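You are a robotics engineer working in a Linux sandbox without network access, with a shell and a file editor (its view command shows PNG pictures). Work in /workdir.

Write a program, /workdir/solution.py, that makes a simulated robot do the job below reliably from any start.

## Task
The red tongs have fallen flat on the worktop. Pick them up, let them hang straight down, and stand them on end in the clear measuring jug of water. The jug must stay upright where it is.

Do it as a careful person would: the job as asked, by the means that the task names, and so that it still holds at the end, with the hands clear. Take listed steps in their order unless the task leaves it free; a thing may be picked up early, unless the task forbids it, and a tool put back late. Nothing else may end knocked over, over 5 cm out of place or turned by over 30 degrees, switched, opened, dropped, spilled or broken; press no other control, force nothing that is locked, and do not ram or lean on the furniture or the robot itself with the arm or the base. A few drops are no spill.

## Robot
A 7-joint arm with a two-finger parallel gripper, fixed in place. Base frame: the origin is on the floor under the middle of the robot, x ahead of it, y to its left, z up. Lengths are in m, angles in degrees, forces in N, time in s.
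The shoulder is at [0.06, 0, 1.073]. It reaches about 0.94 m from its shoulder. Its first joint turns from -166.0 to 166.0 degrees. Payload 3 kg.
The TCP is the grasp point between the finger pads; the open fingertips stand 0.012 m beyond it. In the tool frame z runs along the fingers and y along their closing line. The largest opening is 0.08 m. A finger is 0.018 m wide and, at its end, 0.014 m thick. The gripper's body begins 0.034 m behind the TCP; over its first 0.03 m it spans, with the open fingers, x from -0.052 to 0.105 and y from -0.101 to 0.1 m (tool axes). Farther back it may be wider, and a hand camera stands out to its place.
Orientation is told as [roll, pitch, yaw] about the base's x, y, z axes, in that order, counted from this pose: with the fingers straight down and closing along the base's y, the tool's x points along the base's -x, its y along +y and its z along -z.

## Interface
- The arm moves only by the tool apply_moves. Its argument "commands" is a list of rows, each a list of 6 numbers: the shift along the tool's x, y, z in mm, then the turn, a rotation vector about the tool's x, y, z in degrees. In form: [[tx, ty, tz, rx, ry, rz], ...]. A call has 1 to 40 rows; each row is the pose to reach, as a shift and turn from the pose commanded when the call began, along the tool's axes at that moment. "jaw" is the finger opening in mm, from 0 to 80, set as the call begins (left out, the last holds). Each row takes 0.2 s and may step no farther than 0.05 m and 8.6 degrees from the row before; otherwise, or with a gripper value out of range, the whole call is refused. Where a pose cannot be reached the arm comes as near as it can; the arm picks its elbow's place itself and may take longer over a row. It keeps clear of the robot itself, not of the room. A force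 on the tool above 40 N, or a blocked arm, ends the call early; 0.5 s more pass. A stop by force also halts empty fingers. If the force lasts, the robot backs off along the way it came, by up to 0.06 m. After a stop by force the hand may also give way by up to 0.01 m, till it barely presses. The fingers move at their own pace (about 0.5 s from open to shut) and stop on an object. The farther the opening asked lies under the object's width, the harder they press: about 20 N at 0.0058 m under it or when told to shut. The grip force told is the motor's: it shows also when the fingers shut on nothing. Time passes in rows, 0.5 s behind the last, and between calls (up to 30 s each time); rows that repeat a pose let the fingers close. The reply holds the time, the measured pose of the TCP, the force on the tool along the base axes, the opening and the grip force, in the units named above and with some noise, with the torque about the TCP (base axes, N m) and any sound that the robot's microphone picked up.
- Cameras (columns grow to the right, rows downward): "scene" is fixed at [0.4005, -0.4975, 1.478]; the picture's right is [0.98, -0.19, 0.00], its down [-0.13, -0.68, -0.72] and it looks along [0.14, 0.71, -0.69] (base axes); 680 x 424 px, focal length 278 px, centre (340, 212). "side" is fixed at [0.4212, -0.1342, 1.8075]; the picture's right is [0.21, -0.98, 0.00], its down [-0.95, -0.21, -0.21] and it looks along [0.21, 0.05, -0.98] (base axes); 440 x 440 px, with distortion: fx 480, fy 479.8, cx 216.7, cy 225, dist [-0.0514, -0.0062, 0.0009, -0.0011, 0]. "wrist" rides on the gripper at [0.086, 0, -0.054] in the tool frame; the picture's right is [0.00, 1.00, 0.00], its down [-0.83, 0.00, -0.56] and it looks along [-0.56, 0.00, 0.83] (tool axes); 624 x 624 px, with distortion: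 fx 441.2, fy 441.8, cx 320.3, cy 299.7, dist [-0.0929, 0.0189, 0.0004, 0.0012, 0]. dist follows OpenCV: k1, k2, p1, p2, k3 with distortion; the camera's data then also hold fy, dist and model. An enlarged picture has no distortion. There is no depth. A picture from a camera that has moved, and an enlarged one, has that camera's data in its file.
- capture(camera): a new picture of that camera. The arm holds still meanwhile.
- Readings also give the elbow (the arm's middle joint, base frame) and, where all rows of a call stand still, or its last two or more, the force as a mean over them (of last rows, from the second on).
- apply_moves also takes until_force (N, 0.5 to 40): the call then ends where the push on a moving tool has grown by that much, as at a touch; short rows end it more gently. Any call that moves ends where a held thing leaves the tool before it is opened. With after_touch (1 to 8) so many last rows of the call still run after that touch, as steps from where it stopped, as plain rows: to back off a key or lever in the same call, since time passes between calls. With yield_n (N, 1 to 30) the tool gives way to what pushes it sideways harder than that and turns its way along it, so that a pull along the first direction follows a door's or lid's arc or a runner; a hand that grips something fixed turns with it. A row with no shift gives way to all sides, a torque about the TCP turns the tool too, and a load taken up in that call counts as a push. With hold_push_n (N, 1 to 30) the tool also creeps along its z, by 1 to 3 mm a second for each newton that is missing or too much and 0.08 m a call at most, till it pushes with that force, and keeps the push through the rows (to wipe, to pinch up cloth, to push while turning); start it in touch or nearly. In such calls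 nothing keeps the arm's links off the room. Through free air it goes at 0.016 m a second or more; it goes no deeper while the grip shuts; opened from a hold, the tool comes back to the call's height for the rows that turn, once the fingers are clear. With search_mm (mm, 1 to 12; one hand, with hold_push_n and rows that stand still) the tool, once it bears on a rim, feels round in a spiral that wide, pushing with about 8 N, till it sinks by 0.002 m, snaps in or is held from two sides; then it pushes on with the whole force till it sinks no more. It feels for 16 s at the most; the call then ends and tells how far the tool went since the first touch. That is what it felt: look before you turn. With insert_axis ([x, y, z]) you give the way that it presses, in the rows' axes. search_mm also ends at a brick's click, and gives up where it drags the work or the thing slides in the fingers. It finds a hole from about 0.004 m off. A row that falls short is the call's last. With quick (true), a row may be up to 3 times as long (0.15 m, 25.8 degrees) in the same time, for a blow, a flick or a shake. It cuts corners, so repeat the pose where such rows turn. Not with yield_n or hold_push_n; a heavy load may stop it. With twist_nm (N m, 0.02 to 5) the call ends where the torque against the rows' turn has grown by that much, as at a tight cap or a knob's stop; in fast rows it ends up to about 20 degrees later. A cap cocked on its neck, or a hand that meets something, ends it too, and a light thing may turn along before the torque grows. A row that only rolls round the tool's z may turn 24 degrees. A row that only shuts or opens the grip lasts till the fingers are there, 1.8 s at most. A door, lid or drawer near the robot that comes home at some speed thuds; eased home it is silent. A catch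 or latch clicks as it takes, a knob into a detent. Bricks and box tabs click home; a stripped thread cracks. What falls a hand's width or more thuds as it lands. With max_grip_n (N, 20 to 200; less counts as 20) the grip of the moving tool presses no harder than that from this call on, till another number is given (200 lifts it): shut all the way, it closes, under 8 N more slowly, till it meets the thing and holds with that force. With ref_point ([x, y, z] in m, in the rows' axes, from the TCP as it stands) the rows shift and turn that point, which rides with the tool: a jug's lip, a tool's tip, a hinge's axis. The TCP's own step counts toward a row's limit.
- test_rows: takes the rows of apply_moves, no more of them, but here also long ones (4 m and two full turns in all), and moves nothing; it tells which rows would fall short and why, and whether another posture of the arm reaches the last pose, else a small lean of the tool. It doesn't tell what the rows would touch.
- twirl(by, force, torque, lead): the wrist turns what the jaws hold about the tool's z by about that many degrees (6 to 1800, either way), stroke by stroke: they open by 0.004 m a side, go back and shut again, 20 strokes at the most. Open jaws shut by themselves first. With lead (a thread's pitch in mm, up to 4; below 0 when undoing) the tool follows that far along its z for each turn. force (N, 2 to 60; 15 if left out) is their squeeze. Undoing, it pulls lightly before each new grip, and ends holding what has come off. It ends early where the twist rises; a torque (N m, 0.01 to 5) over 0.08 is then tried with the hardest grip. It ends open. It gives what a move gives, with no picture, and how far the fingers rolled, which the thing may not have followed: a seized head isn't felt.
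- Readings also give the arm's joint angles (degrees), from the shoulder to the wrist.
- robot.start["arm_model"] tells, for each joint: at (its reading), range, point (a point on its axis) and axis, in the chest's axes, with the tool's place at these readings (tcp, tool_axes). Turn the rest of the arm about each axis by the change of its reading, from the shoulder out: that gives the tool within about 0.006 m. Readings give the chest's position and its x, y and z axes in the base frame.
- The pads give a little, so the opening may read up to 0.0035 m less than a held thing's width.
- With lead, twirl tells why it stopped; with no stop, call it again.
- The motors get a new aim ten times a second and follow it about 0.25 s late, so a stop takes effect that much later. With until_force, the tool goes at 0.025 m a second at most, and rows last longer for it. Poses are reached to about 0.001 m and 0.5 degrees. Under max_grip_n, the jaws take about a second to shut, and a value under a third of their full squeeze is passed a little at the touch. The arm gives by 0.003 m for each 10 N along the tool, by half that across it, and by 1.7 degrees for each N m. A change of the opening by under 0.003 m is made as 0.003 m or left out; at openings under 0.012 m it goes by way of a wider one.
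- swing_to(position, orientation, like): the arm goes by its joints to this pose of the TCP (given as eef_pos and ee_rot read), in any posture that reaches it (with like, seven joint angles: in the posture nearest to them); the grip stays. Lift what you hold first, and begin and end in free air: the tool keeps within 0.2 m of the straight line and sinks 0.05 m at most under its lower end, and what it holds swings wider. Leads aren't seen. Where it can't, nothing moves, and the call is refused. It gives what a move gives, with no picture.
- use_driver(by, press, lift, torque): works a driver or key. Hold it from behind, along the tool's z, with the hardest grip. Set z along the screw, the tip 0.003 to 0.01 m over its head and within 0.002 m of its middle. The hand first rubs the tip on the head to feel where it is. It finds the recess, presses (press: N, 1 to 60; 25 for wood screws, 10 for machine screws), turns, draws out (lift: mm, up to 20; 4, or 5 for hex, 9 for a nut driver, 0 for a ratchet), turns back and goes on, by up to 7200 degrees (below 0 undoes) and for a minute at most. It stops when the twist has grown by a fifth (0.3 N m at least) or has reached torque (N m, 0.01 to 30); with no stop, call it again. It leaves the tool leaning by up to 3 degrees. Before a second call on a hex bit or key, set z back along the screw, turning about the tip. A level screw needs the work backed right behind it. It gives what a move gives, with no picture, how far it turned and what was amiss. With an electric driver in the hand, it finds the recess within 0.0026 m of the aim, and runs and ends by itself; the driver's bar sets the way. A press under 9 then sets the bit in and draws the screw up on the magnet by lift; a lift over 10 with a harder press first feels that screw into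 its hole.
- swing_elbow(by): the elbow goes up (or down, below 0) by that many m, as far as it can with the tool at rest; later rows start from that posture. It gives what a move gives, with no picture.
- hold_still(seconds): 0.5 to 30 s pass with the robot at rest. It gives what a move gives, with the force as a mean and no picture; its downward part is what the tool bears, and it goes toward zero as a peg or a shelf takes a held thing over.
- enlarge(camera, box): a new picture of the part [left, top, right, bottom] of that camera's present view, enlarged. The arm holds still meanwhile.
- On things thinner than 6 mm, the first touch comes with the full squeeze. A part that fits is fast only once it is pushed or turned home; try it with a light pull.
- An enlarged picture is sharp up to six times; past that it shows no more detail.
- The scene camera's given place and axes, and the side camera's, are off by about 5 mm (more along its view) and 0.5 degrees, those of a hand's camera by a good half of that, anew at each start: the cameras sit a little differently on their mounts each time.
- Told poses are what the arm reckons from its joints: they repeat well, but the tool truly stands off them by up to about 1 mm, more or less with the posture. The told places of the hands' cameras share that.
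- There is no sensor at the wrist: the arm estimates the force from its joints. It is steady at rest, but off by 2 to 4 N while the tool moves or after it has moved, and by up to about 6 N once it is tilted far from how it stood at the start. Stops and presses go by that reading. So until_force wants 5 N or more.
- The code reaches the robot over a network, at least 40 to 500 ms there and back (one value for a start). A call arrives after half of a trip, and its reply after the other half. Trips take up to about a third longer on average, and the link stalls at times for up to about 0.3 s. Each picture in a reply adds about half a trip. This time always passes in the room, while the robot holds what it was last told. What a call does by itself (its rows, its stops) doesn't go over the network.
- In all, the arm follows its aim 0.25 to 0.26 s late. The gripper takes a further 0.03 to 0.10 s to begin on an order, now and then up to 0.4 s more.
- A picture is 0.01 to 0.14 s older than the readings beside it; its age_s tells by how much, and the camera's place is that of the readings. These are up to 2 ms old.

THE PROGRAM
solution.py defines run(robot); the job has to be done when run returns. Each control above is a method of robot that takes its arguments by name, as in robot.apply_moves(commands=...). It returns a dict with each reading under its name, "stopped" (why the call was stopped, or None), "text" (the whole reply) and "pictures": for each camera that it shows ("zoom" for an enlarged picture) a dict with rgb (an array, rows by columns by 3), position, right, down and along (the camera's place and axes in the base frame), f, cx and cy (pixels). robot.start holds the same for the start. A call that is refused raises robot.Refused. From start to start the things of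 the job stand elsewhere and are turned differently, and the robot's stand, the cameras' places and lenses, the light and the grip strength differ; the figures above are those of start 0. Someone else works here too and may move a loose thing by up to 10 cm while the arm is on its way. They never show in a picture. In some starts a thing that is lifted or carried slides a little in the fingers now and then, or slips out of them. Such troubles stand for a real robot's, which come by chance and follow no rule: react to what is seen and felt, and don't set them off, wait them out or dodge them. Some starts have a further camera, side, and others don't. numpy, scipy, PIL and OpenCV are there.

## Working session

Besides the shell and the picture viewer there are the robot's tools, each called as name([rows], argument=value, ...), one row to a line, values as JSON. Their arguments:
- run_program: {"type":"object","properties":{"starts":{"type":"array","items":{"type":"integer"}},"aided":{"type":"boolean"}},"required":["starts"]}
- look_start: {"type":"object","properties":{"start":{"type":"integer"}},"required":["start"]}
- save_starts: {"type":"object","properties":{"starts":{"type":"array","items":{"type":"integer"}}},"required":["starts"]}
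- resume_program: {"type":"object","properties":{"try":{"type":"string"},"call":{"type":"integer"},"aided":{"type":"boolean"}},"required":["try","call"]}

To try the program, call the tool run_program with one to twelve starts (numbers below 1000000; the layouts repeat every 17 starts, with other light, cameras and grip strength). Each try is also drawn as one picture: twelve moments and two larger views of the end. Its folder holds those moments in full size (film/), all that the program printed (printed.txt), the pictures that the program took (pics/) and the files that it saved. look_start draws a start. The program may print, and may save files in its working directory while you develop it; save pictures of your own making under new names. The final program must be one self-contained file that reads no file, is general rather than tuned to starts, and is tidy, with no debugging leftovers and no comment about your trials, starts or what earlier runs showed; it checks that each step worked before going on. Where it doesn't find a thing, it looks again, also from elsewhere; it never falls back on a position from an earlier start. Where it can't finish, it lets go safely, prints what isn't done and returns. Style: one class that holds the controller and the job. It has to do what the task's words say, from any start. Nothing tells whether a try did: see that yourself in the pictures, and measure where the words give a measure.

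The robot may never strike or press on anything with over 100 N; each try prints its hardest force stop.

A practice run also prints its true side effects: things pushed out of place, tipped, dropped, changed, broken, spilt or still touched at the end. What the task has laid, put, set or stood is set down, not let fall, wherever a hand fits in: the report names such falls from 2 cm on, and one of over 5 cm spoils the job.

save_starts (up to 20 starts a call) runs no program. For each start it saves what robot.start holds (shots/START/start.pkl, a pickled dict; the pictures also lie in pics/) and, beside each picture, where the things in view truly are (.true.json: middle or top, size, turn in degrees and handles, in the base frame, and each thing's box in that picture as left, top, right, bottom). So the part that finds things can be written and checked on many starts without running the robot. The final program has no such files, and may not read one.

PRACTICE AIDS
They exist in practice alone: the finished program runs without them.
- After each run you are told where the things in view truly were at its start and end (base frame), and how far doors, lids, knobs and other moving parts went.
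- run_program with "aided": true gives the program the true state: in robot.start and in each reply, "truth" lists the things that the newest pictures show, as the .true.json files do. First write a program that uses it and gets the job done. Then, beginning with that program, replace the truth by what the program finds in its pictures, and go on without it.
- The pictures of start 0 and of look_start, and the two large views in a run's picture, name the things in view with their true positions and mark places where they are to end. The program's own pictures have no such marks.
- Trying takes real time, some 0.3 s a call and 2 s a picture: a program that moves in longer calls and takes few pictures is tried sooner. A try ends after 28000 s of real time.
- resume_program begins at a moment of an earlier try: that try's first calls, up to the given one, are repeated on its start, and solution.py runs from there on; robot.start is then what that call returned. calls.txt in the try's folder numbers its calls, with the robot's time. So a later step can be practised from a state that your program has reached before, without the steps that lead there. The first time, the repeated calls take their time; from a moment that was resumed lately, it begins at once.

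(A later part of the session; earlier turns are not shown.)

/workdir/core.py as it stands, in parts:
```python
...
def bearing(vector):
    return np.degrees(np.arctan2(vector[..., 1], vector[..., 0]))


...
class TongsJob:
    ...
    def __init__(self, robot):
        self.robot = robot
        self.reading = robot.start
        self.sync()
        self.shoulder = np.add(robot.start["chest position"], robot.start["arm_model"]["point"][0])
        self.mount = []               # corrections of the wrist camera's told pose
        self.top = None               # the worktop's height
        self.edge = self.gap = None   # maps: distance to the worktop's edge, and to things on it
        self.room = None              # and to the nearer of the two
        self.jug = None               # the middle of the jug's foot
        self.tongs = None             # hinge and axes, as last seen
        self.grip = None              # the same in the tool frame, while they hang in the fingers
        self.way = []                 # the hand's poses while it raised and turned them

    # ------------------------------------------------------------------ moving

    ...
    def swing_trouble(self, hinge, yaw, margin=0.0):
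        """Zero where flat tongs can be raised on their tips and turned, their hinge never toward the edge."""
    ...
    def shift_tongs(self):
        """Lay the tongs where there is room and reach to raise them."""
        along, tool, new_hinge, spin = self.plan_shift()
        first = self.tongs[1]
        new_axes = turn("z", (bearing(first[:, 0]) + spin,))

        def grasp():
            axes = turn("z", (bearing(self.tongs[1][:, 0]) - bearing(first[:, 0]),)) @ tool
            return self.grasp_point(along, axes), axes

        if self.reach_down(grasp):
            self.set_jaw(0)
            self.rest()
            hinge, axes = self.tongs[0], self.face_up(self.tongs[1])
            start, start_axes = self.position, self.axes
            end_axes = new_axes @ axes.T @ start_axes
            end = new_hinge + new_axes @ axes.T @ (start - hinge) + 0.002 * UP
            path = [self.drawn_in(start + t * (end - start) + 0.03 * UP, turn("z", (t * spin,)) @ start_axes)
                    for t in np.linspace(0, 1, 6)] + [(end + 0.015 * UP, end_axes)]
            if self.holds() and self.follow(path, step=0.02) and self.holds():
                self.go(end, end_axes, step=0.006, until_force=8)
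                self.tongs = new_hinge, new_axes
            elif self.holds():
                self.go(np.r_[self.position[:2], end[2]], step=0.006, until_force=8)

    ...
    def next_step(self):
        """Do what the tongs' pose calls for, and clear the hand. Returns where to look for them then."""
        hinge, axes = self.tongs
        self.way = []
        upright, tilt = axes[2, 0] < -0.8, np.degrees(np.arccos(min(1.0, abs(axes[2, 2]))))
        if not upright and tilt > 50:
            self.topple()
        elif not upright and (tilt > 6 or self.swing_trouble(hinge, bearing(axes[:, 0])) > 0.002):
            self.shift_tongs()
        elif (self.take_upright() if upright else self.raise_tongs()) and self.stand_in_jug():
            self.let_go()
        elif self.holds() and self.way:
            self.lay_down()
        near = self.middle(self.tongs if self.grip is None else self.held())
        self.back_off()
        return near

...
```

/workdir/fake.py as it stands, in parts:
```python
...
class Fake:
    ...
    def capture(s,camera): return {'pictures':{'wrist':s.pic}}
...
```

View /workdir/v/b.png

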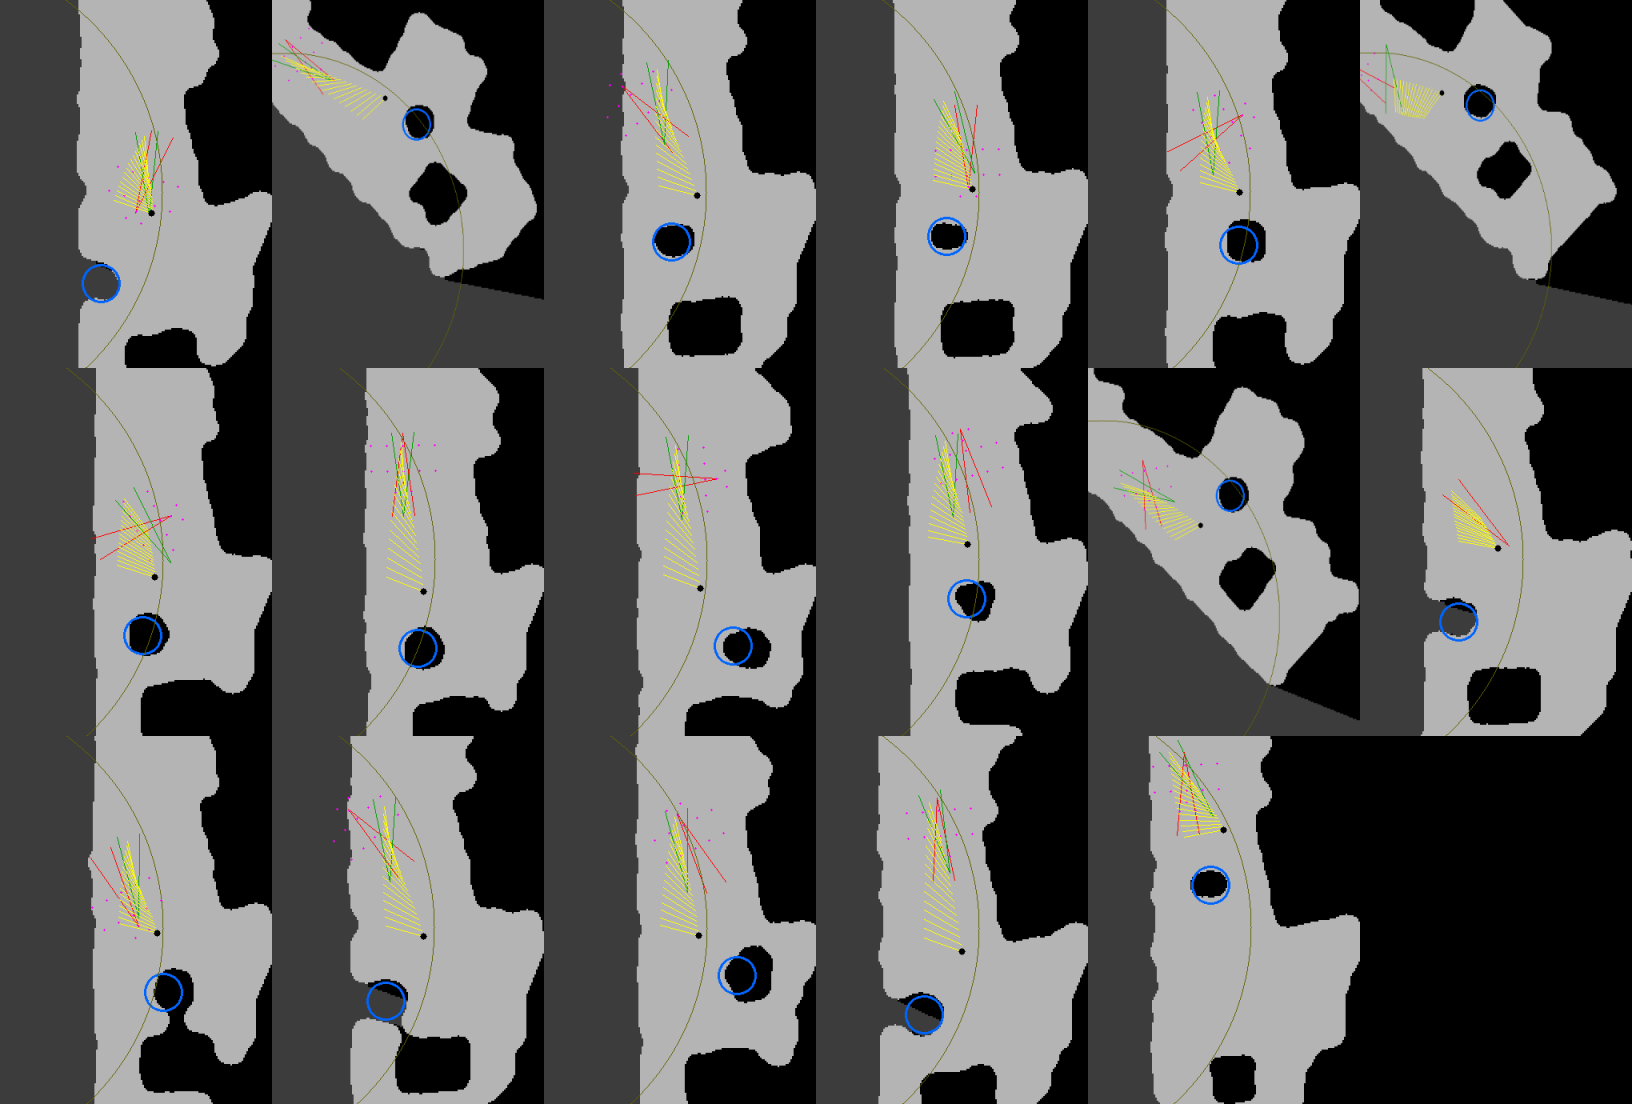

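```bash
cd /workdir && python - <<'E'
s=open('core.py').read()
def rep(a,b):
    global s
    assert s.count(a)==1,(s.count(a),a)
    s=s.replace(a,b)
rep('''self.swing_trouble(hinge, bearing(axes[:, 0])) > 0.002):
            self.shift_tongs()
''','''self.swing_trouble(hinge, bearing(axes[:, 0])) > 0.002 + self.slack):
            self.shift_tongs()
''')
rep('''                self.tongs = new_hinge, new_axes
''','''                self.tongs = new_hinge, new_axes
                self.slack = min(0.04, self.slack + 0.006)
''')
rep('''        self.way = []                 # the hand's poses while it raised and turned them
''','''        self.way = []                 # the hand's poses while it raised and turned them
        self.slack = 0.0              # what their place may lack; it grows as they are shifted
''')
open('core.py','w').write(s)
E
cat core.py debug.py > solution.py
```

```text
(no output)
```

run_program(starts=[121,120,134,135,136,137,138,139,140,141,142,143], aided=true)

```text
start 121: the program ran to its end; ended at 302 s after 190 calls; force stops 0; side effects: none; picture: runs/021_start121/film.png
truly, at the start (base frame, m): tongs middle [0.642, 0.253, 0.915], turned -45.0 degrees
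truly, at the end (base frame, m): tongs middle [0.69, -0.169, 1.039], turned -85.0 degrees; measuring jug middle [0.685, -0.151, 0.972], turned 154.0 degrees
truly, parts that move: kitchen scale tare button slides from 0 (shut) to 2 (open) mm: -0 at the start, -0 to -0 on the way, -0 at the end; right middle cupboard door turns from 0 (shut) to 108 (open) degrees: 0 at the start, 0 to 0 on the way, 0 at the end
Done: the tongs stand in the jug.

start 120: the program ran to its end; ended at 173 s after 105 calls; force stops 0; side effects: none; picture: runs/021_start120/film.png
truly, at the start (base frame, m): tongs middle [0.158, 0.72, 0.915], turned -45.0 degrees; kitchen scale tare button middle [0.664, 0.125, 0.919], slid to -0.0 (shut 0.0, open 0.002); kitchen scale middle [0.679, 0.226, 0.909], turned -41.0 degrees
truly, at the end (base frame, m): tongs middle [0.62, 0.468, 1.039], turned -62.0 degrees; lid middle [0.849, 0.481, 1.167], turned -25.0 degrees; measuring jug middle [0.624, 0.483, 0.972], turned 26.0 degrees; kitchen scale middle [0.679, 0.226, 0.909], turned -41.0 degrees; sunflower oil bottle middle [0.849, 0.481, 1.036], turned -25.0 degrees; kitchen scale tare button middle [0.664, 0.125, 0.919], slid to -0.0 (shut 0.0, open 0.002)
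truly, parts that move: kitchen scale tare button slides from 0 (shut) to 2 (open) mm: -0 at the start, -0 to -0 on the way, -0 at the end; dial turns from 0 (shut) to 355 (open) degrees: 0 at the start, 0 to 0 on the way, 0 at the end
Done: the tongs stand in the jug.

start 134: the program ran to its end; ended at 221 s after 133 calls; force stops 0; side effects: none; picture: runs/021_start134/film.png
truly, at the start (base frame, m): tongs middle [0.704, 0.28, 0.915], turned -86.0 degrees
truly, at the end (base frame, m): tongs middle [0.59, -0.26, 1.033], turned -33.0 degrees; measuring jug middle [0.652, -0.275, 0.972], turned -15.0 degrees
truly, parts that move: kitchen scale tare button slides from 0 (shut) to 2 (open) mm: -0 at the start, -0 to -0 on the way, -0 at the end; left middle cupboard door turns from 0 (shut) to 108 (open) degrees: 0 at the start, 0 to 0 on the way, 0 at the end
Done: the tongs stand in the jug.

start 135: the program ran to its end; ended at 171 s after 112 calls; force stops 0; side effects: none; picture: runs/021_start135/film.png
truly, at the start (base frame, m): tongs middle [0.621, 0.422, 0.915], turned -87.0 degrees; measuring jug middle [0.686, 0.149, 0.972], turned 75.0 degrees
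truly, at the end (base frame, m): tongs middle [0.676, 0.116, 1.039], turned -76.0 degrees; measuring jug middle [0.686, 0.149, 0.972], turned 75.0 degrees
truly, parts that move: kitchen scale tare button slides from 0 (shut) to 2 (open) mm: -0 at the start, -0 to -0 on the way, -0 at the end; left middle cupboard door turns from 0 (shut) to 108 (open) degrees: 0 at the start, 0 to 0 on the way, 0 at the end
Done: the tongs stand in the jug.

start 136: the program ran to its end; ended at 158 s after 105 calls; force stops 0; side effects: none; picture: runs/021_start136/film.png
truly, at the start (base frame, m): tongs middle [0.751, 0.059, 0.915], turned 71.0 degrees; measuring jug middle [0.632, -0.286, 0.972], turned 5.0 degrees
truly, at the end (base frame, m): tongs middle [0.611, -0.301, 1.039], turned -124.0 degrees; measuring jug middle [0.631, -0.286, 0.972], turned 5.0 degrees
truly, parts that move: kitchen scale tare button slides from 0 (shut) to 2 (open) mm: -0 at the start, -0 to -0 on the way, -0 at the end
Done: the tongs stand in the jug.

start 137: the program ran to its end; ended at 228 s after 152 calls; force stops 0; side effects: none; picture: runs/021_start137/film.png
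truly, at the start (base frame, m): tongs middle [0.158, 0.72, 0.915], turned -45.0 degrees; measuring jug middle [0.624, 0.483, 0.972], turned 26.0 degrees; pepper bowl middle [0.385, 0.727, 0.937], turned -45.0 degrees; stock cube middle [0.335, 0.767, 0.923], turned -45.0 degrees; oil bowl middle [0.467, 0.758, 0.937], turned -45.0 degrees; kitchen scale middle [0.679, 0.227, 0.909], turned -41.0 degrees
truly, at the end (base frame, m): tongs middle [0.621, 0.47, 1.039], turned -62.0 degrees; measuring jug middle [0.624, 0.483, 0.972], turned 26.0 degrees; sunflower oil bottle middle [0.848, 0.481, 1.036], turned -25.0 degrees; kitchen scale middle [0.679, 0.227, 0.909], turned -41.0 degrees; kitchen scale tare button middle [0.664, 0.126, 0.919], slid to -0.0 (shut 0.0, open 0.002)
truly, parts that move: kitchen scale tare button slides from 0 (shut) to 2 (open) mm: -0 at the start, -0 to -0 on the way, -0 at the end; dial turns from 0 (shut) to 355 (open) degrees: 0 at the start, 0 to 0 on the way, 0 at the end
Done: the tongs stand in the jug.

start 138: the program ran to its end; ended at 195 s after 105 calls; force stops 0; side effects: none; picture: runs/021_start138/film.png
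truly, at the start (base frame, m): tongs middle [0.642, 0.253, 0.915], turned -45.0 degrees; measuring jug middle [0.685, -0.151, 0.972], turned 154.0 degrees
truly, at the end (base frame, m): tongs middle [0.689, -0.168, 1.039], turned -89.0 degrees; measuring jug middle [0.685, -0.151, 0.972], turned 154.0 degrees
truly, parts that move: kitchen scale tare button slides from 0 (shut) to 2 (open) mm: -0 at the start, -0 to -0 on the way, -0 at the end; right middle cupboard door turns from 0 (shut) to 108 (open) degrees: 0 at the start, 0 to 0 on the way, 0 at the end
Done: the tongs stand in the jug.

start 139: the program ran to its end; ended at 224 s after 150 calls; force stops 0; side effects: none; picture: runs/021_start139/film.png
truly, at the start (base frame, m): tongs middle [0.757, 0.138, 0.915], turned 91.0 degrees
truly, at the end (base frame, m): tongs middle [0.701, -0.155, 1.039], turned -96.0 degrees; measuring jug middle [0.698, -0.153, 0.972], turned -125.0 degrees
truly, parts that move: kitchen scale tare button slides from 0 (shut) to 2 (open) mm: -0 at the start, -0 to -0 on the way, -0 at the end
Done: the tongs stand in the jug.

start 140: the program ran to its end; ended at 397 s after 254 calls; force stops 0; side effects: none; picture: runs/021_start140/film.png
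truly, at the start (base frame, m): tongs middle [0.686, 0.157, 0.915], turned -146.0 degrees
truly, at the end (base frame, m): tongs middle [0.756, -0.178, 1.039], turned -86.0 degrees; measuring jug middle [0.765, -0.179, 0.972], turned -112.0 degrees; pepper bowl middle [0.937, 0.092, 0.937], turned -90.0 degrees
truly, parts that move: kitchen scale tare button slides from 0 (shut) to 2 (open) mm: -0 at the start, -0 to -0 on the way, -0 at the end; right middle cupboard door turns from 0 (shut) to 108 (open) degrees: 0 at the start, 0 to 0 on the way, 0 at the end
Done: the tongs stand in the jug.

start 141: the program ran to its end; ended at 227 s after 125 calls; force stops 0; side effects: none; picture: runs/021_start141/film.png
truly, at the start (base frame, m): tongs middle [0.023, 0.67, 0.915], turned -33.0 degrees; measuring jug top [0.507, 0.546, 0.904], turned 175.0 degrees
truly, at the end (base frame, m): tongs middle [0.495, 0.507, 1.033], turned 50.0 degrees; measuring jug middle [0.493, 0.547, 0.972], turned 176.0 degrees; kitchen scale middle [0.608, 0.297, 0.909], turned -41.0 degrees; sunflower oil bottle middle [0.778, 0.552, 1.036], turned -25.0 degrees; kitchen scale tare button middle [0.593, 0.196, 0.919], slid to -0.0 (shut 0.0, open 0.002)
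truly, parts that move: kitchen scale tare button slides from 0 (shut) to 2 (open) mm: -0 at the start, -0 to -0 on the way, -0 at the end; dial turns from 0 (shut) to 355 (open) degrees: 0 at the start, 0 to 0 on the way, 0 at the end
Done: the tongs stand in the jug.

start 142: the program ran to its end; ended at 168 s after 104 calls; force stops 0; side effects: none; picture: runs/021_start142/film.png
truly, at the start (base frame, m): tongs middle [0.726, 0.074, 0.915], turned -156.0 degrees; measuring jug top [0.745, -0.235, 0.904], turned -162.0 degrees
truly, at the end (base frame, m): tongs middle [0.745, -0.248, 1.039], turned -102.0 degrees; measuring jug middle [0.731, -0.24, 0.972], turned -162.0 degrees
truly, parts that move: kitchen scale tare button slides from 0 (shut) to 2 (open) mm: -0 at the start, -0 to -0 on the way, -0 at the end
Done: the tongs stand in the jug.

start 143: the program ran to its end; ended at 172 s after 107 calls; force stops 0; side effects: none; picture: runs/021_start143/film.png
truly, at the start (base frame, m): tongs middle [0.725, 0.27, 0.915], turned -89.0 degrees; measuring jug middle [0.747, -0.288, 0.972], turned -124.0 degrees
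truly, at the end (base frame, m): tongs middle [0.753, -0.289, 1.039], turned -112.0 degrees; measuring jug middle [0.747, -0.289, 0.972], turned -124.0 degrees
truly, parts that move: kitchen scale tare button slides from 0 (shut) to 2 (open) mm: -0 at the start, -0 to -0 on the way, -0 at the end
Done: the tongs stand in the jug.
```

```bash
cd /workdir && python sm.py 021
```

```text
120 surveyT shift#47 raiseT#75 standT#94 | hang ['0.3'] tl 0 seen 0
121 surveyT shift#47 !!STOP73(left) raiseF#73 raiseT#101 !!STOP105(left) bring_nF#105 standF#105 shift#132 raiseT#160 standT#179 | hang ['0.5'] tl 0 seen 0
134 surveyT reach_dF#46 shift#46 shift#74 raiseT#102 standT#122 | hang ['0.2'] tl 26 seen 28
135 surveyT shift#54 raiseT#82 standT#101 | hang ['0.2'] tl 0 seen 0
136 surveyT shift#47 raiseT#75 standT#94 | hang ['0.1'] tl 0 seen 0
137 surveyT shift#48 reach_dF#67 raiseF#67 shift#94 raiseT#122 standT#141 | hang ['0.2'] tl 0 seen 0
138 surveyT shift#47 raiseT#75 standT#94 | hang ['0.2'] tl 0 seen 0
139 surveyT shift#46 reach_dF#65 raiseF#65 shift#92 raiseT#120 standT#139 | hang ['0.1'] tl 0 seen 0
140 surveyT shift#46 reach_dF#65 raiseF#65 shift#92 !!STOP118(left) raiseF#118 raiseT#146 !!STOP150(left) bring_nF#150 standF#150 !!STOP169(force) reach_dF#169 shift#169 shift#196 raiseT#224 standT#243 | hang ['1.9'] tl 0 seen 0
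141 !!SHORT2 surveyT reach_dF#39 shift#39 shift#67 raiseT#95 standT#114 | hang ['0.2'] tl 23 seen 23
142 surveyT shift#46 raiseT#74 standT#93 | hang ['0.1'] tl 0 seen 0
143 surveyT shift#48 raiseT#77 standT#96 | hang ['0.3'] tl 0 seen 1
```

```bash
cd /workdir && grep SHORT runs/021_start141/log.txt | cut -c1-400; grep -v '^ *fit\|jug?' runs/021_start140/log.txt | awk '/STOP 150/{p=1} /#19[6-9] /{exit} p' | cut -c1-215; for s in 134 141; do grep -v '^ *fit\|jug?' runs/021_start$s/log.txt | tail -8 | grep 'grip\|let_go\|STOP\|back\|lower' | cut -c1-200; done
```

```text
  !!SHORT [-0.135 0.435 1.288] #2 t3 o80.0 g0 p[-0.135 0.436 1.206] q[9 115 2 112] T[0.023 0.670 0.915] y-33 tl0 z0.9 [103.7, -15.4, 9.0, 115.4, 2.4, 79.9, 112.0] ["out of reach, approached as far as the arm can: row 3 (row 3: the arm would meet the robot's body; short by 0.018 m and 0.0 degrees)"]
    !!STOP 150 apply_moves stopped in row 16: the held thing left the tool; the commanded pose is now the measured on [0.774 0.028 1.143] F [-0.8 -1.0 -0.6] o 0.0 None
  bring_near False  #150 t230 o0.0 g14 p[0.774 0.028 1.143] q[8 62 -4 -162] T[0.781 0.016 0.917] y151 tl1 z0.9
stand_in_jug False  #150 t230 o0.0 g14 p[0.774 0.028 1.143] q[8 62 -4 -162] T[0.781 0.016 0.917] y151 tl1 z0.9
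back_off None  #151 t232 o0.0 g15 p[0.758 0.028 1.213] q[8 52 -4 -162] T[0.782 0.016 0.915] y151 tl0 z0.9
find_tongs True h[0.9010 -0.0311 0.9148] e1[-0.88 0.48 0.00] e3z1.00 yaw151.2 #159 t240 o56.3 g0 p[0.626 0.127 1.288] q[10 115 4 -183] T[0.782 0.016 0.915] y151 tl0 z0.9
  plan_shift  along0.14 tz-0.92 to[0.815 0.056 0.914] spin-20.0 #159 t240 o56.3 g0 p[0.626 0.127 1.288] q[10 115 4 -183] T[0.782 0.016 0.915] y151 tl0 z0.9
    tongs_stayed True h[0.8998 -0.0311 0.9148] e1[-0.88 0.48 0.00] e3z1.00 yaw151.3 #165 t254 o56.3 g0 p[0.778 0.037 1.082] q[-0 99 -2 34] T[0.782 0.016 0.915] y151 tl0 z0.9
    tongs_stayed True h[0.8992 -0.0310 0.9148] e1[-0.88 0.48 0.00] e3z1.00 yaw151.1 #168 t260 o56.3 g0 p[0.777 0.037 0.977] q[-1 105 -3 34] T[0.782 0.016 0.915] y151 tl0 z0.9
    !!STOP 169 apply_moves stopped in row 3: the force on the tool changed by as much as was asked; the commanded pos [0.777 0.037 0.943] F [-2.5 0.2 1.4] o 0.0564 9
  reach_down False  #169 t263 o56.4 g0 p[0.777 0.037 0.943] q[-1 106 -3 35] T[0.782 0.016 0.915] y151 tl0 z0.9
shift_tongs None  #169 t263 o56.4 g0 p[0.777 0.037 0.943] q[-1 106 -3 35] T[0.782 0.016 0.915] y151 tl0 z0.9
back_off None  #171 t266 o56.3 g0 p[0.749 0.037 1.006] q[-1 111 -3 34] T[0.782 0.016 0.915] y151 tl0 z0.9
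find_tongs True h[0.9011 -0.0310 0.9146] e1[-0.88 0.48 0.00] e3z1.00 yaw151.3 #179 t278 o56.3 g0 p[0.708 -0.079 1.288] q[-0 101 0 -180] T[0.782 0.016 0.915] y151 tl0 z0.9
  plan_shift  along0.14 tz-0.92 to[0.815 0.056 0.914] spin-20.0 #179 t278 o56.3 g0 p[0.708 -0.079 1.288] q[-0 101 0 -180] T[0.782 0.016 0.915] y151 tl0 z0.9
    tongs_stayed True h[0.8999 -0.0315 0.9146] e1[-0.88 0.48 0.00] e3z1.00 yaw151.3 #185 t292 o56.3 g0 p[0.778 0.036 1.084] q[-0 100 -1 32] T[0.782 0.016 0.915] y151 tl0 z0.9
    tongs_stayed True h[0.8997 -0.0314 0.9146] e1[-0.88 0.48 0.00] e3z1.00 yaw151.2 #188 t298 o56.3 g0 p[0.776 0.036 0.979] q[-0 106 -1 32] T[0.782 0.016 0.915] y151 tl0 z0.9
    tongs_stayed True h[0.9009 -0.0303 0.9146] e1[-0.88 0.48 0.00] e3z1.00 yaw151.6 #191 t302 o56.3 g0 p[0.777 0.036 0.923] q[-1 106 -1 32] T[0.782 0.016 0.915] y151 tl0 z0.9
  reach_down True  #192 t303 o56.3 g0 p[0.777 0.036 0.923] q[-1 106 -1 32] T[0.782 0.016 0.915] y151 tl0 z0.9
    measure_grip True a60.1 s14.1 off-2.0 y1.5 side-0.4 tips[0.624 -0.264 0.924] tilt0.1 #121 t204 o15.4 g40 p[0.625 -0.262 1.169] q[-9 119 -6 -172] T[0.624 -0.262 1.055] y54 tl91 z0.919
    !!STOP 122 apply_moves stopped in row 11: the force on the tool changed by as much as was asked; the commanded po [0.626 -0.262 1.153] F [0.7 1.2 1.8] o 0.0154 5
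  lower_into_jug True  #122 t207 o15.4 g40 p[0.626 -0.262 1.153] q[-9 121 -6 -171] T[0.626 -0.263 1.040] y49 tl91 z0.904
let_go None  #124 t211 o30.3 g0 p[0.625 -0.263 1.153] q[-9 121 -6 -172] T[0.625 -0.276 1.039] y-28 tl98 z0.904
back_off None  #126 t214 o56.3 g0 p[0.594 -0.244 1.212] q[-8 121 -7 -171] T[0.590 -0.260 1.033] y-33 tl116 z0.903
    measure_grip True a61.1 s14.6 off-3.1 y1.6 side-0.2 tips[0.498 0.535 0.923] tilt0.4 #113 t209 o15.7 g33 p[0.498 0.538 1.169] q[-1 103 -3 -175] T[0.497 0.536 1.057] y135 tl90 z0.921
    !!STOP 114 apply_moves stopped in row 12: the force on the tool changed by as much as was asked; the commanded po [0.499 0.538 1.152] F [-0.9 -1.2 -0.1] o 0.0157 5
  lower_into_jug True  #114 t213 o15.7 g33 p[0.499 0.538 1.152] q[-1 105 -3 -175] T[0.498 0.537 1.040] y131 tl91 z0.903
let_go None  #116 t216 o30.2 g0 p[0.499 0.538 1.152] q[-1 105 -3 -175] T[0.517 0.532 1.039] y48 tl98 z0.904
back_off None  #118 t220 o56.2 g0 p[0.475 0.512 1.213] q[-0 106 -3 -175] T[0.495 0.507 1.033] y50 tl113 z0.904
```

```bash
cd /workdir && cat > solution.py <<'E'
import numpy as np
def run(robot):
    z=[0]*6
    def p(r):
        r=robot.capture(camera='wrist'); t=[t for t in r['truth'] if t['name']=='tongs'][0]
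        print(r['opening'],r['grip_force'],r['contact_force'],t['centre'],t['tilt'],t['yaw'],t['size'])
    p(0)
    for j in (15.5,19,22.5,26,30,56):
        p(robot.apply_moves(commands=[z]*3,jaw=j))
    p(robot.apply_moves(commands=[[0,0,-20*i,0,0,0] for i in (1,2,3)]))
E
```

```text
(no output)
```

resume_program(try="021_start134", call=122, aided=true)

```text
start 134: the program crashed; ended at 207 s after 1 calls; force stops 0; side effects: tongs is still touched; tongs/arm is still touched; picture: runs/022_start134/film.png
truly, at the start (base frame, m): tongs middle [0.704, 0.28, 0.915], turned -86.0 degrees
truly, at the end (base frame, m): tongs middle [0.626, -0.263, 1.04], turned 49.0 degrees; measuring jug middle [0.653, -0.275, 0.972], turned -15.0 degrees; kitchen scale middle [0.74, -0.52, 0.909], turned -86.0 degrees; kitchen scale tare button middle [0.658, -0.581, 0.919], slid to -0.0 (shut 0.0, open 0.002)
truly, parts that move: kitchen scale tare button slides from 0 (shut) to 2 (open) mm: -0 at the start, -0 to -0 on the way, -0 at the end
Traceback (most recent call last):
  File "solution.py", line 7, in run
    p(0)
    ~^^^
  File "solution.py", line 6, in p
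    print(r['opening'],r['grip_force'],r['contact_force'],t['centre'],t['tilt'],t['yaw'],t['size'])
          ~^^^^^^^^^^^
KeyError: 'opening'
```

resume_program(try="021_start141", call=114, aided=true)

```text
start 141: the program crashed; ended at 213 s after 1 calls; force stops 0; side effects: tongs is still touched; tongs/arm is still touched; picture: runs/023_start141/film.png
truly, at the start (base frame, m): tongs middle [0.023, 0.67, 0.915], turned -33.0 degrees; measuring jug top [0.507, 0.546, 0.904], turned 175.0 degrees
truly, at the end (base frame, m): tongs middle [0.498, 0.537, 1.04], turned 131.0 degrees; measuring jug middle [0.493, 0.547, 0.972], turned 175.0 degrees; sunflower oil bottle middle [0.778, 0.552, 1.036], turned -25.0 degrees; kitchen scale middle [0.608, 0.297, 0.909], turned -41.0 degrees; oil bowl middle [0.396, 0.829, 0.937], turned -45.0 degrees; pepper bowl middle [0.314, 0.798, 0.937], turned -45.0 degrees; kitchen scale tare button middle [0.593, 0.196, 0.919], slid to -0.0 (shut 0.0, open 0.002); stock cube middle [0.264, 0.838, 0.923], turned -45.0 degrees
truly, parts that move: kitchen scale tare button slides from 0 (shut) to 2 (open) mm: -0 at the start, -0 to -0 on the way, -0 at the end
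Traceback (most recent call last):
  File "solution.py", line 7, in run
    p(0)
    ~^^^
  File "solution.py", line 6, in p
    print(r['opening'],r['grip_force'],r['contact_force'],t['centre'],t['tilt'],t['yaw'],t['size'])
          ~^^^^^^^^^^^
KeyError: 'opening'
```

```bash
cd /workdir && cat > solution.py <<'E'
import numpy as np
def run(robot):
    z=[0]*6
    def p(r):
        t=[t for t in r['truth'] if t['name']=='tongs'][0]
        print(r['opening'],r['grip_force'],r['contact_force'],t['centre'],t['tilt'],t['yaw'],t['size'])
    for j in (15.5,19,22.5,26,30,56):
        p(robot.apply_moves(commands=[z]*3,jaw=j))
    p(robot.apply_moves(commands=[[0,0,-20*i,0,0,0] for i in (1,2,3)]))
E
```

```text
(no output)
```

resume_program(try="021_start134", call=122, aided=true)

```text
start 134: the program ran to its end; ended at 217 s after 7 calls; force stops 0; side effects: none; picture: runs/024_start134/film.png
truly, at the start (base frame, m): tongs middle [0.704, 0.28, 0.915], turned -86.0 degrees
truly, at the end (base frame, m): tongs middle [0.669, -0.302, 1.038], turned 154.0 degrees; measuring jug middle [0.653, -0.276, 0.972], turned -15.0 degrees; kitchen scale middle [0.74, -0.52, 0.909], turned -86.0 degrees; kitchen scale tare button middle [0.658, -0.581, 0.919], slid to -0.0 (shut 0.0, open 0.002)
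truly, parts that move: kitchen scale tare button slides from 0 (shut) to 2 (open) mm: -0 at the start, -0 to -0 on the way, -0 at the end
0.0154 0.0 [0.9, 0.8, 1.3] [0.669, -0.302, 1.038] 74 154.0 [0.269, 0.045, 0.03]
0.0184 0.0 [0.9, 0.7, 1.2] [0.669, -0.302, 1.038] 74 154.0 [0.269, 0.045, 0.03]
0.0225 0.0 [0.9, 0.8, 1.3] [0.669, -0.302, 1.038] 74 154.0 [0.269, 0.045, 0.03]
0.0266 0.1 [1.0, 0.8, 1.2] [0.669, -0.302, 1.038] 74 154.0 [0.269, 0.045, 0.03]
0.0304 0.1 [0.9, 0.8, 1.3] [0.669, -0.302, 1.038] 74 154.0 [0.269, 0.045, 0.03]
0.0565 0.1 [0.9, 0.8, 1.4] [0.669, -0.302, 1.038] 74 154.0 [0.269, 0.045, 0.03]
0.0565 0.0 [0.3, -1.2, 0.8] [0.669, -0.302, 1.038] 74 154.0 [0.269, 0.045, 0.03]
```

resume_program(try="021_start141", call=114, aided=true)

```text
start 141: the program ran to its end; ended at 224 s after 7 calls; force stops 0; side effects: none; picture: runs/025_start141/film.png
truly, at the start (base frame, m): tongs middle [0.023, 0.67, 0.915], turned -33.0 degrees; measuring jug top [0.507, 0.546, 0.904], turned 175.0 degrees
truly, at the end (base frame, m): tongs middle [0.546, 0.567, 1.037], turned -130.0 degrees; measuring jug middle [0.493, 0.547, 0.972], turned 176.0 degrees; sunflower oil bottle middle [0.778, 0.552, 1.036], turned -25.0 degrees; kitchen scale middle [0.608, 0.297, 0.909], turned -41.0 degrees; oil bowl middle [0.396, 0.829, 0.937], turned -45.0 degrees; pepper bowl middle [0.314, 0.798, 0.937], turned -45.0 degrees; pepper mill middle [0.799, 0.686, 0.99], turned -45.0 degrees; kitchen scale tare button middle [0.593, 0.196, 0.919], slid to -0.0 (shut 0.0, open 0.002)
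truly, parts that move: kitchen scale tare button slides from 0 (shut) to 2 (open) mm: -0 at the start, -0 to -0 on the way, -0 at the end
0.0157 0.0 [-1.0, -1.2, -0.3] [0.546, 0.567, 1.037] 73 -130.0 [0.269, 0.045, 0.03]
0.0187 0.0 [-0.9, -1.2, -0.4] [0.546, 0.567, 1.037] 73 -130.0 [0.269, 0.045, 0.03]
0.0227 0.0 [-0.9, -1.3, -0.3] [0.546, 0.567, 1.037] 73 -130.0 [0.269, 0.045, 0.03]
0.0258 0.0 [-1.0, -1.4, -0.4] [0.546, 0.567, 1.037] 73 -130.0 [0.269, 0.045, 0.03]
0.0298 0.1 [-0.9, -1.4, -0.4] [0.546, 0.567, 1.037] 73 -130.0 [0.269, 0.045, 0.03]
0.0557 0.0 [-1.0, -1.3, -0.3] [0.546, 0.567, 1.037] 73 -130.0 [0.269, 0.045, 0.03]
0.0557 0.2 [-0.6, -2.4, -2.0] [0.546, 0.567, 1.037] 73 -130.0 [0.269, 0.045, 0.03]
```

```bash
cd /workdir && cat > solution.py <<'E'
import numpy as np
def run(robot):
    z=[0]*6
    def p(r):
        t=[t for t in r['truth'] if t['name']=='tongs'][0]
        print(r['opening'],r['grip_force'],r['contact_force'][2],t['centre'],t['tilt'])
    for j in (20.5,24,27.5,31,56):
        p(robot.apply_moves(commands=[z]*4,jaw=j))
E
```

```text
(no output)
```

resume_program(try="021_start134", call=122, aided=true)

```text
start 134: the program ran to its end; ended at 215 s after 5 calls; force stops 0; side effects: none; picture: runs/026_start134/film.png
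truly, at the start (base frame, m): tongs middle [0.704, 0.28, 0.915], turned -86.0 degrees
truly, at the end (base frame, m): tongs middle [0.64, -0.284, 1.039], turned -132.0 degrees; measuring jug middle [0.653, -0.276, 0.972], turned -15.0 degrees; kitchen scale middle [0.74, -0.52, 0.909], turned -86.0 degrees; kitchen scale tare button middle [0.658, -0.581, 0.919], slid to -0.0 (shut 0.0, open 0.002)
truly, parts that move: kitchen scale tare button slides from 0 (shut) to 2 (open) mm: -0 at the start, -0 to -0 on the way, -0 at the end
0.0213 9.1 1.0 [0.627, -0.279, 1.04] 96
0.0243 0.0 1.1 [0.627, -0.278, 1.039] 96
0.0274 0.2 1.0 [0.628, -0.278, 1.039] 96
0.0313 0.1 1.0 [0.641, -0.284, 1.039] 89
0.0564 0.1 1.0 [0.64, -0.284, 1.039] 90
```

```bash
cd /workdir && sed -i 's/for j in .*/for j in (40,56):/' solution.py
```

```text
(no output)
```

resume_program(try="021_start134", call=122, aided=true)

```text
start 134: the program ran to its end; ended at 210 s after 2 calls; force stops 0; side effects: none; picture: runs/027_start134/film.png
truly, at the start (base frame, m): tongs middle [0.704, 0.28, 0.915], turned -86.0 degrees
truly, at the end (base frame, m): tongs middle [0.662, -0.309, 1.037], turned 145.0 degrees; measuring jug middle [0.653, -0.276, 0.972], turned -15.0 degrees; kitchen scale middle [0.74, -0.52, 0.909], turned -86.0 degrees; kitchen scale tare button middle [0.658, -0.581, 0.919], slid to -0.0 (shut 0.0, open 0.002)
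truly, parts that move: kitchen scale tare button slides from 0 (shut) to 2 (open) mm: -0 at the start, -0 to -0 on the way, -0 at the end
0.0405 0.0 1.4 [0.662, -0.309, 1.037] 72
0.0565 0.0 1.4 [0.662, -0.309, 1.037] 72
```

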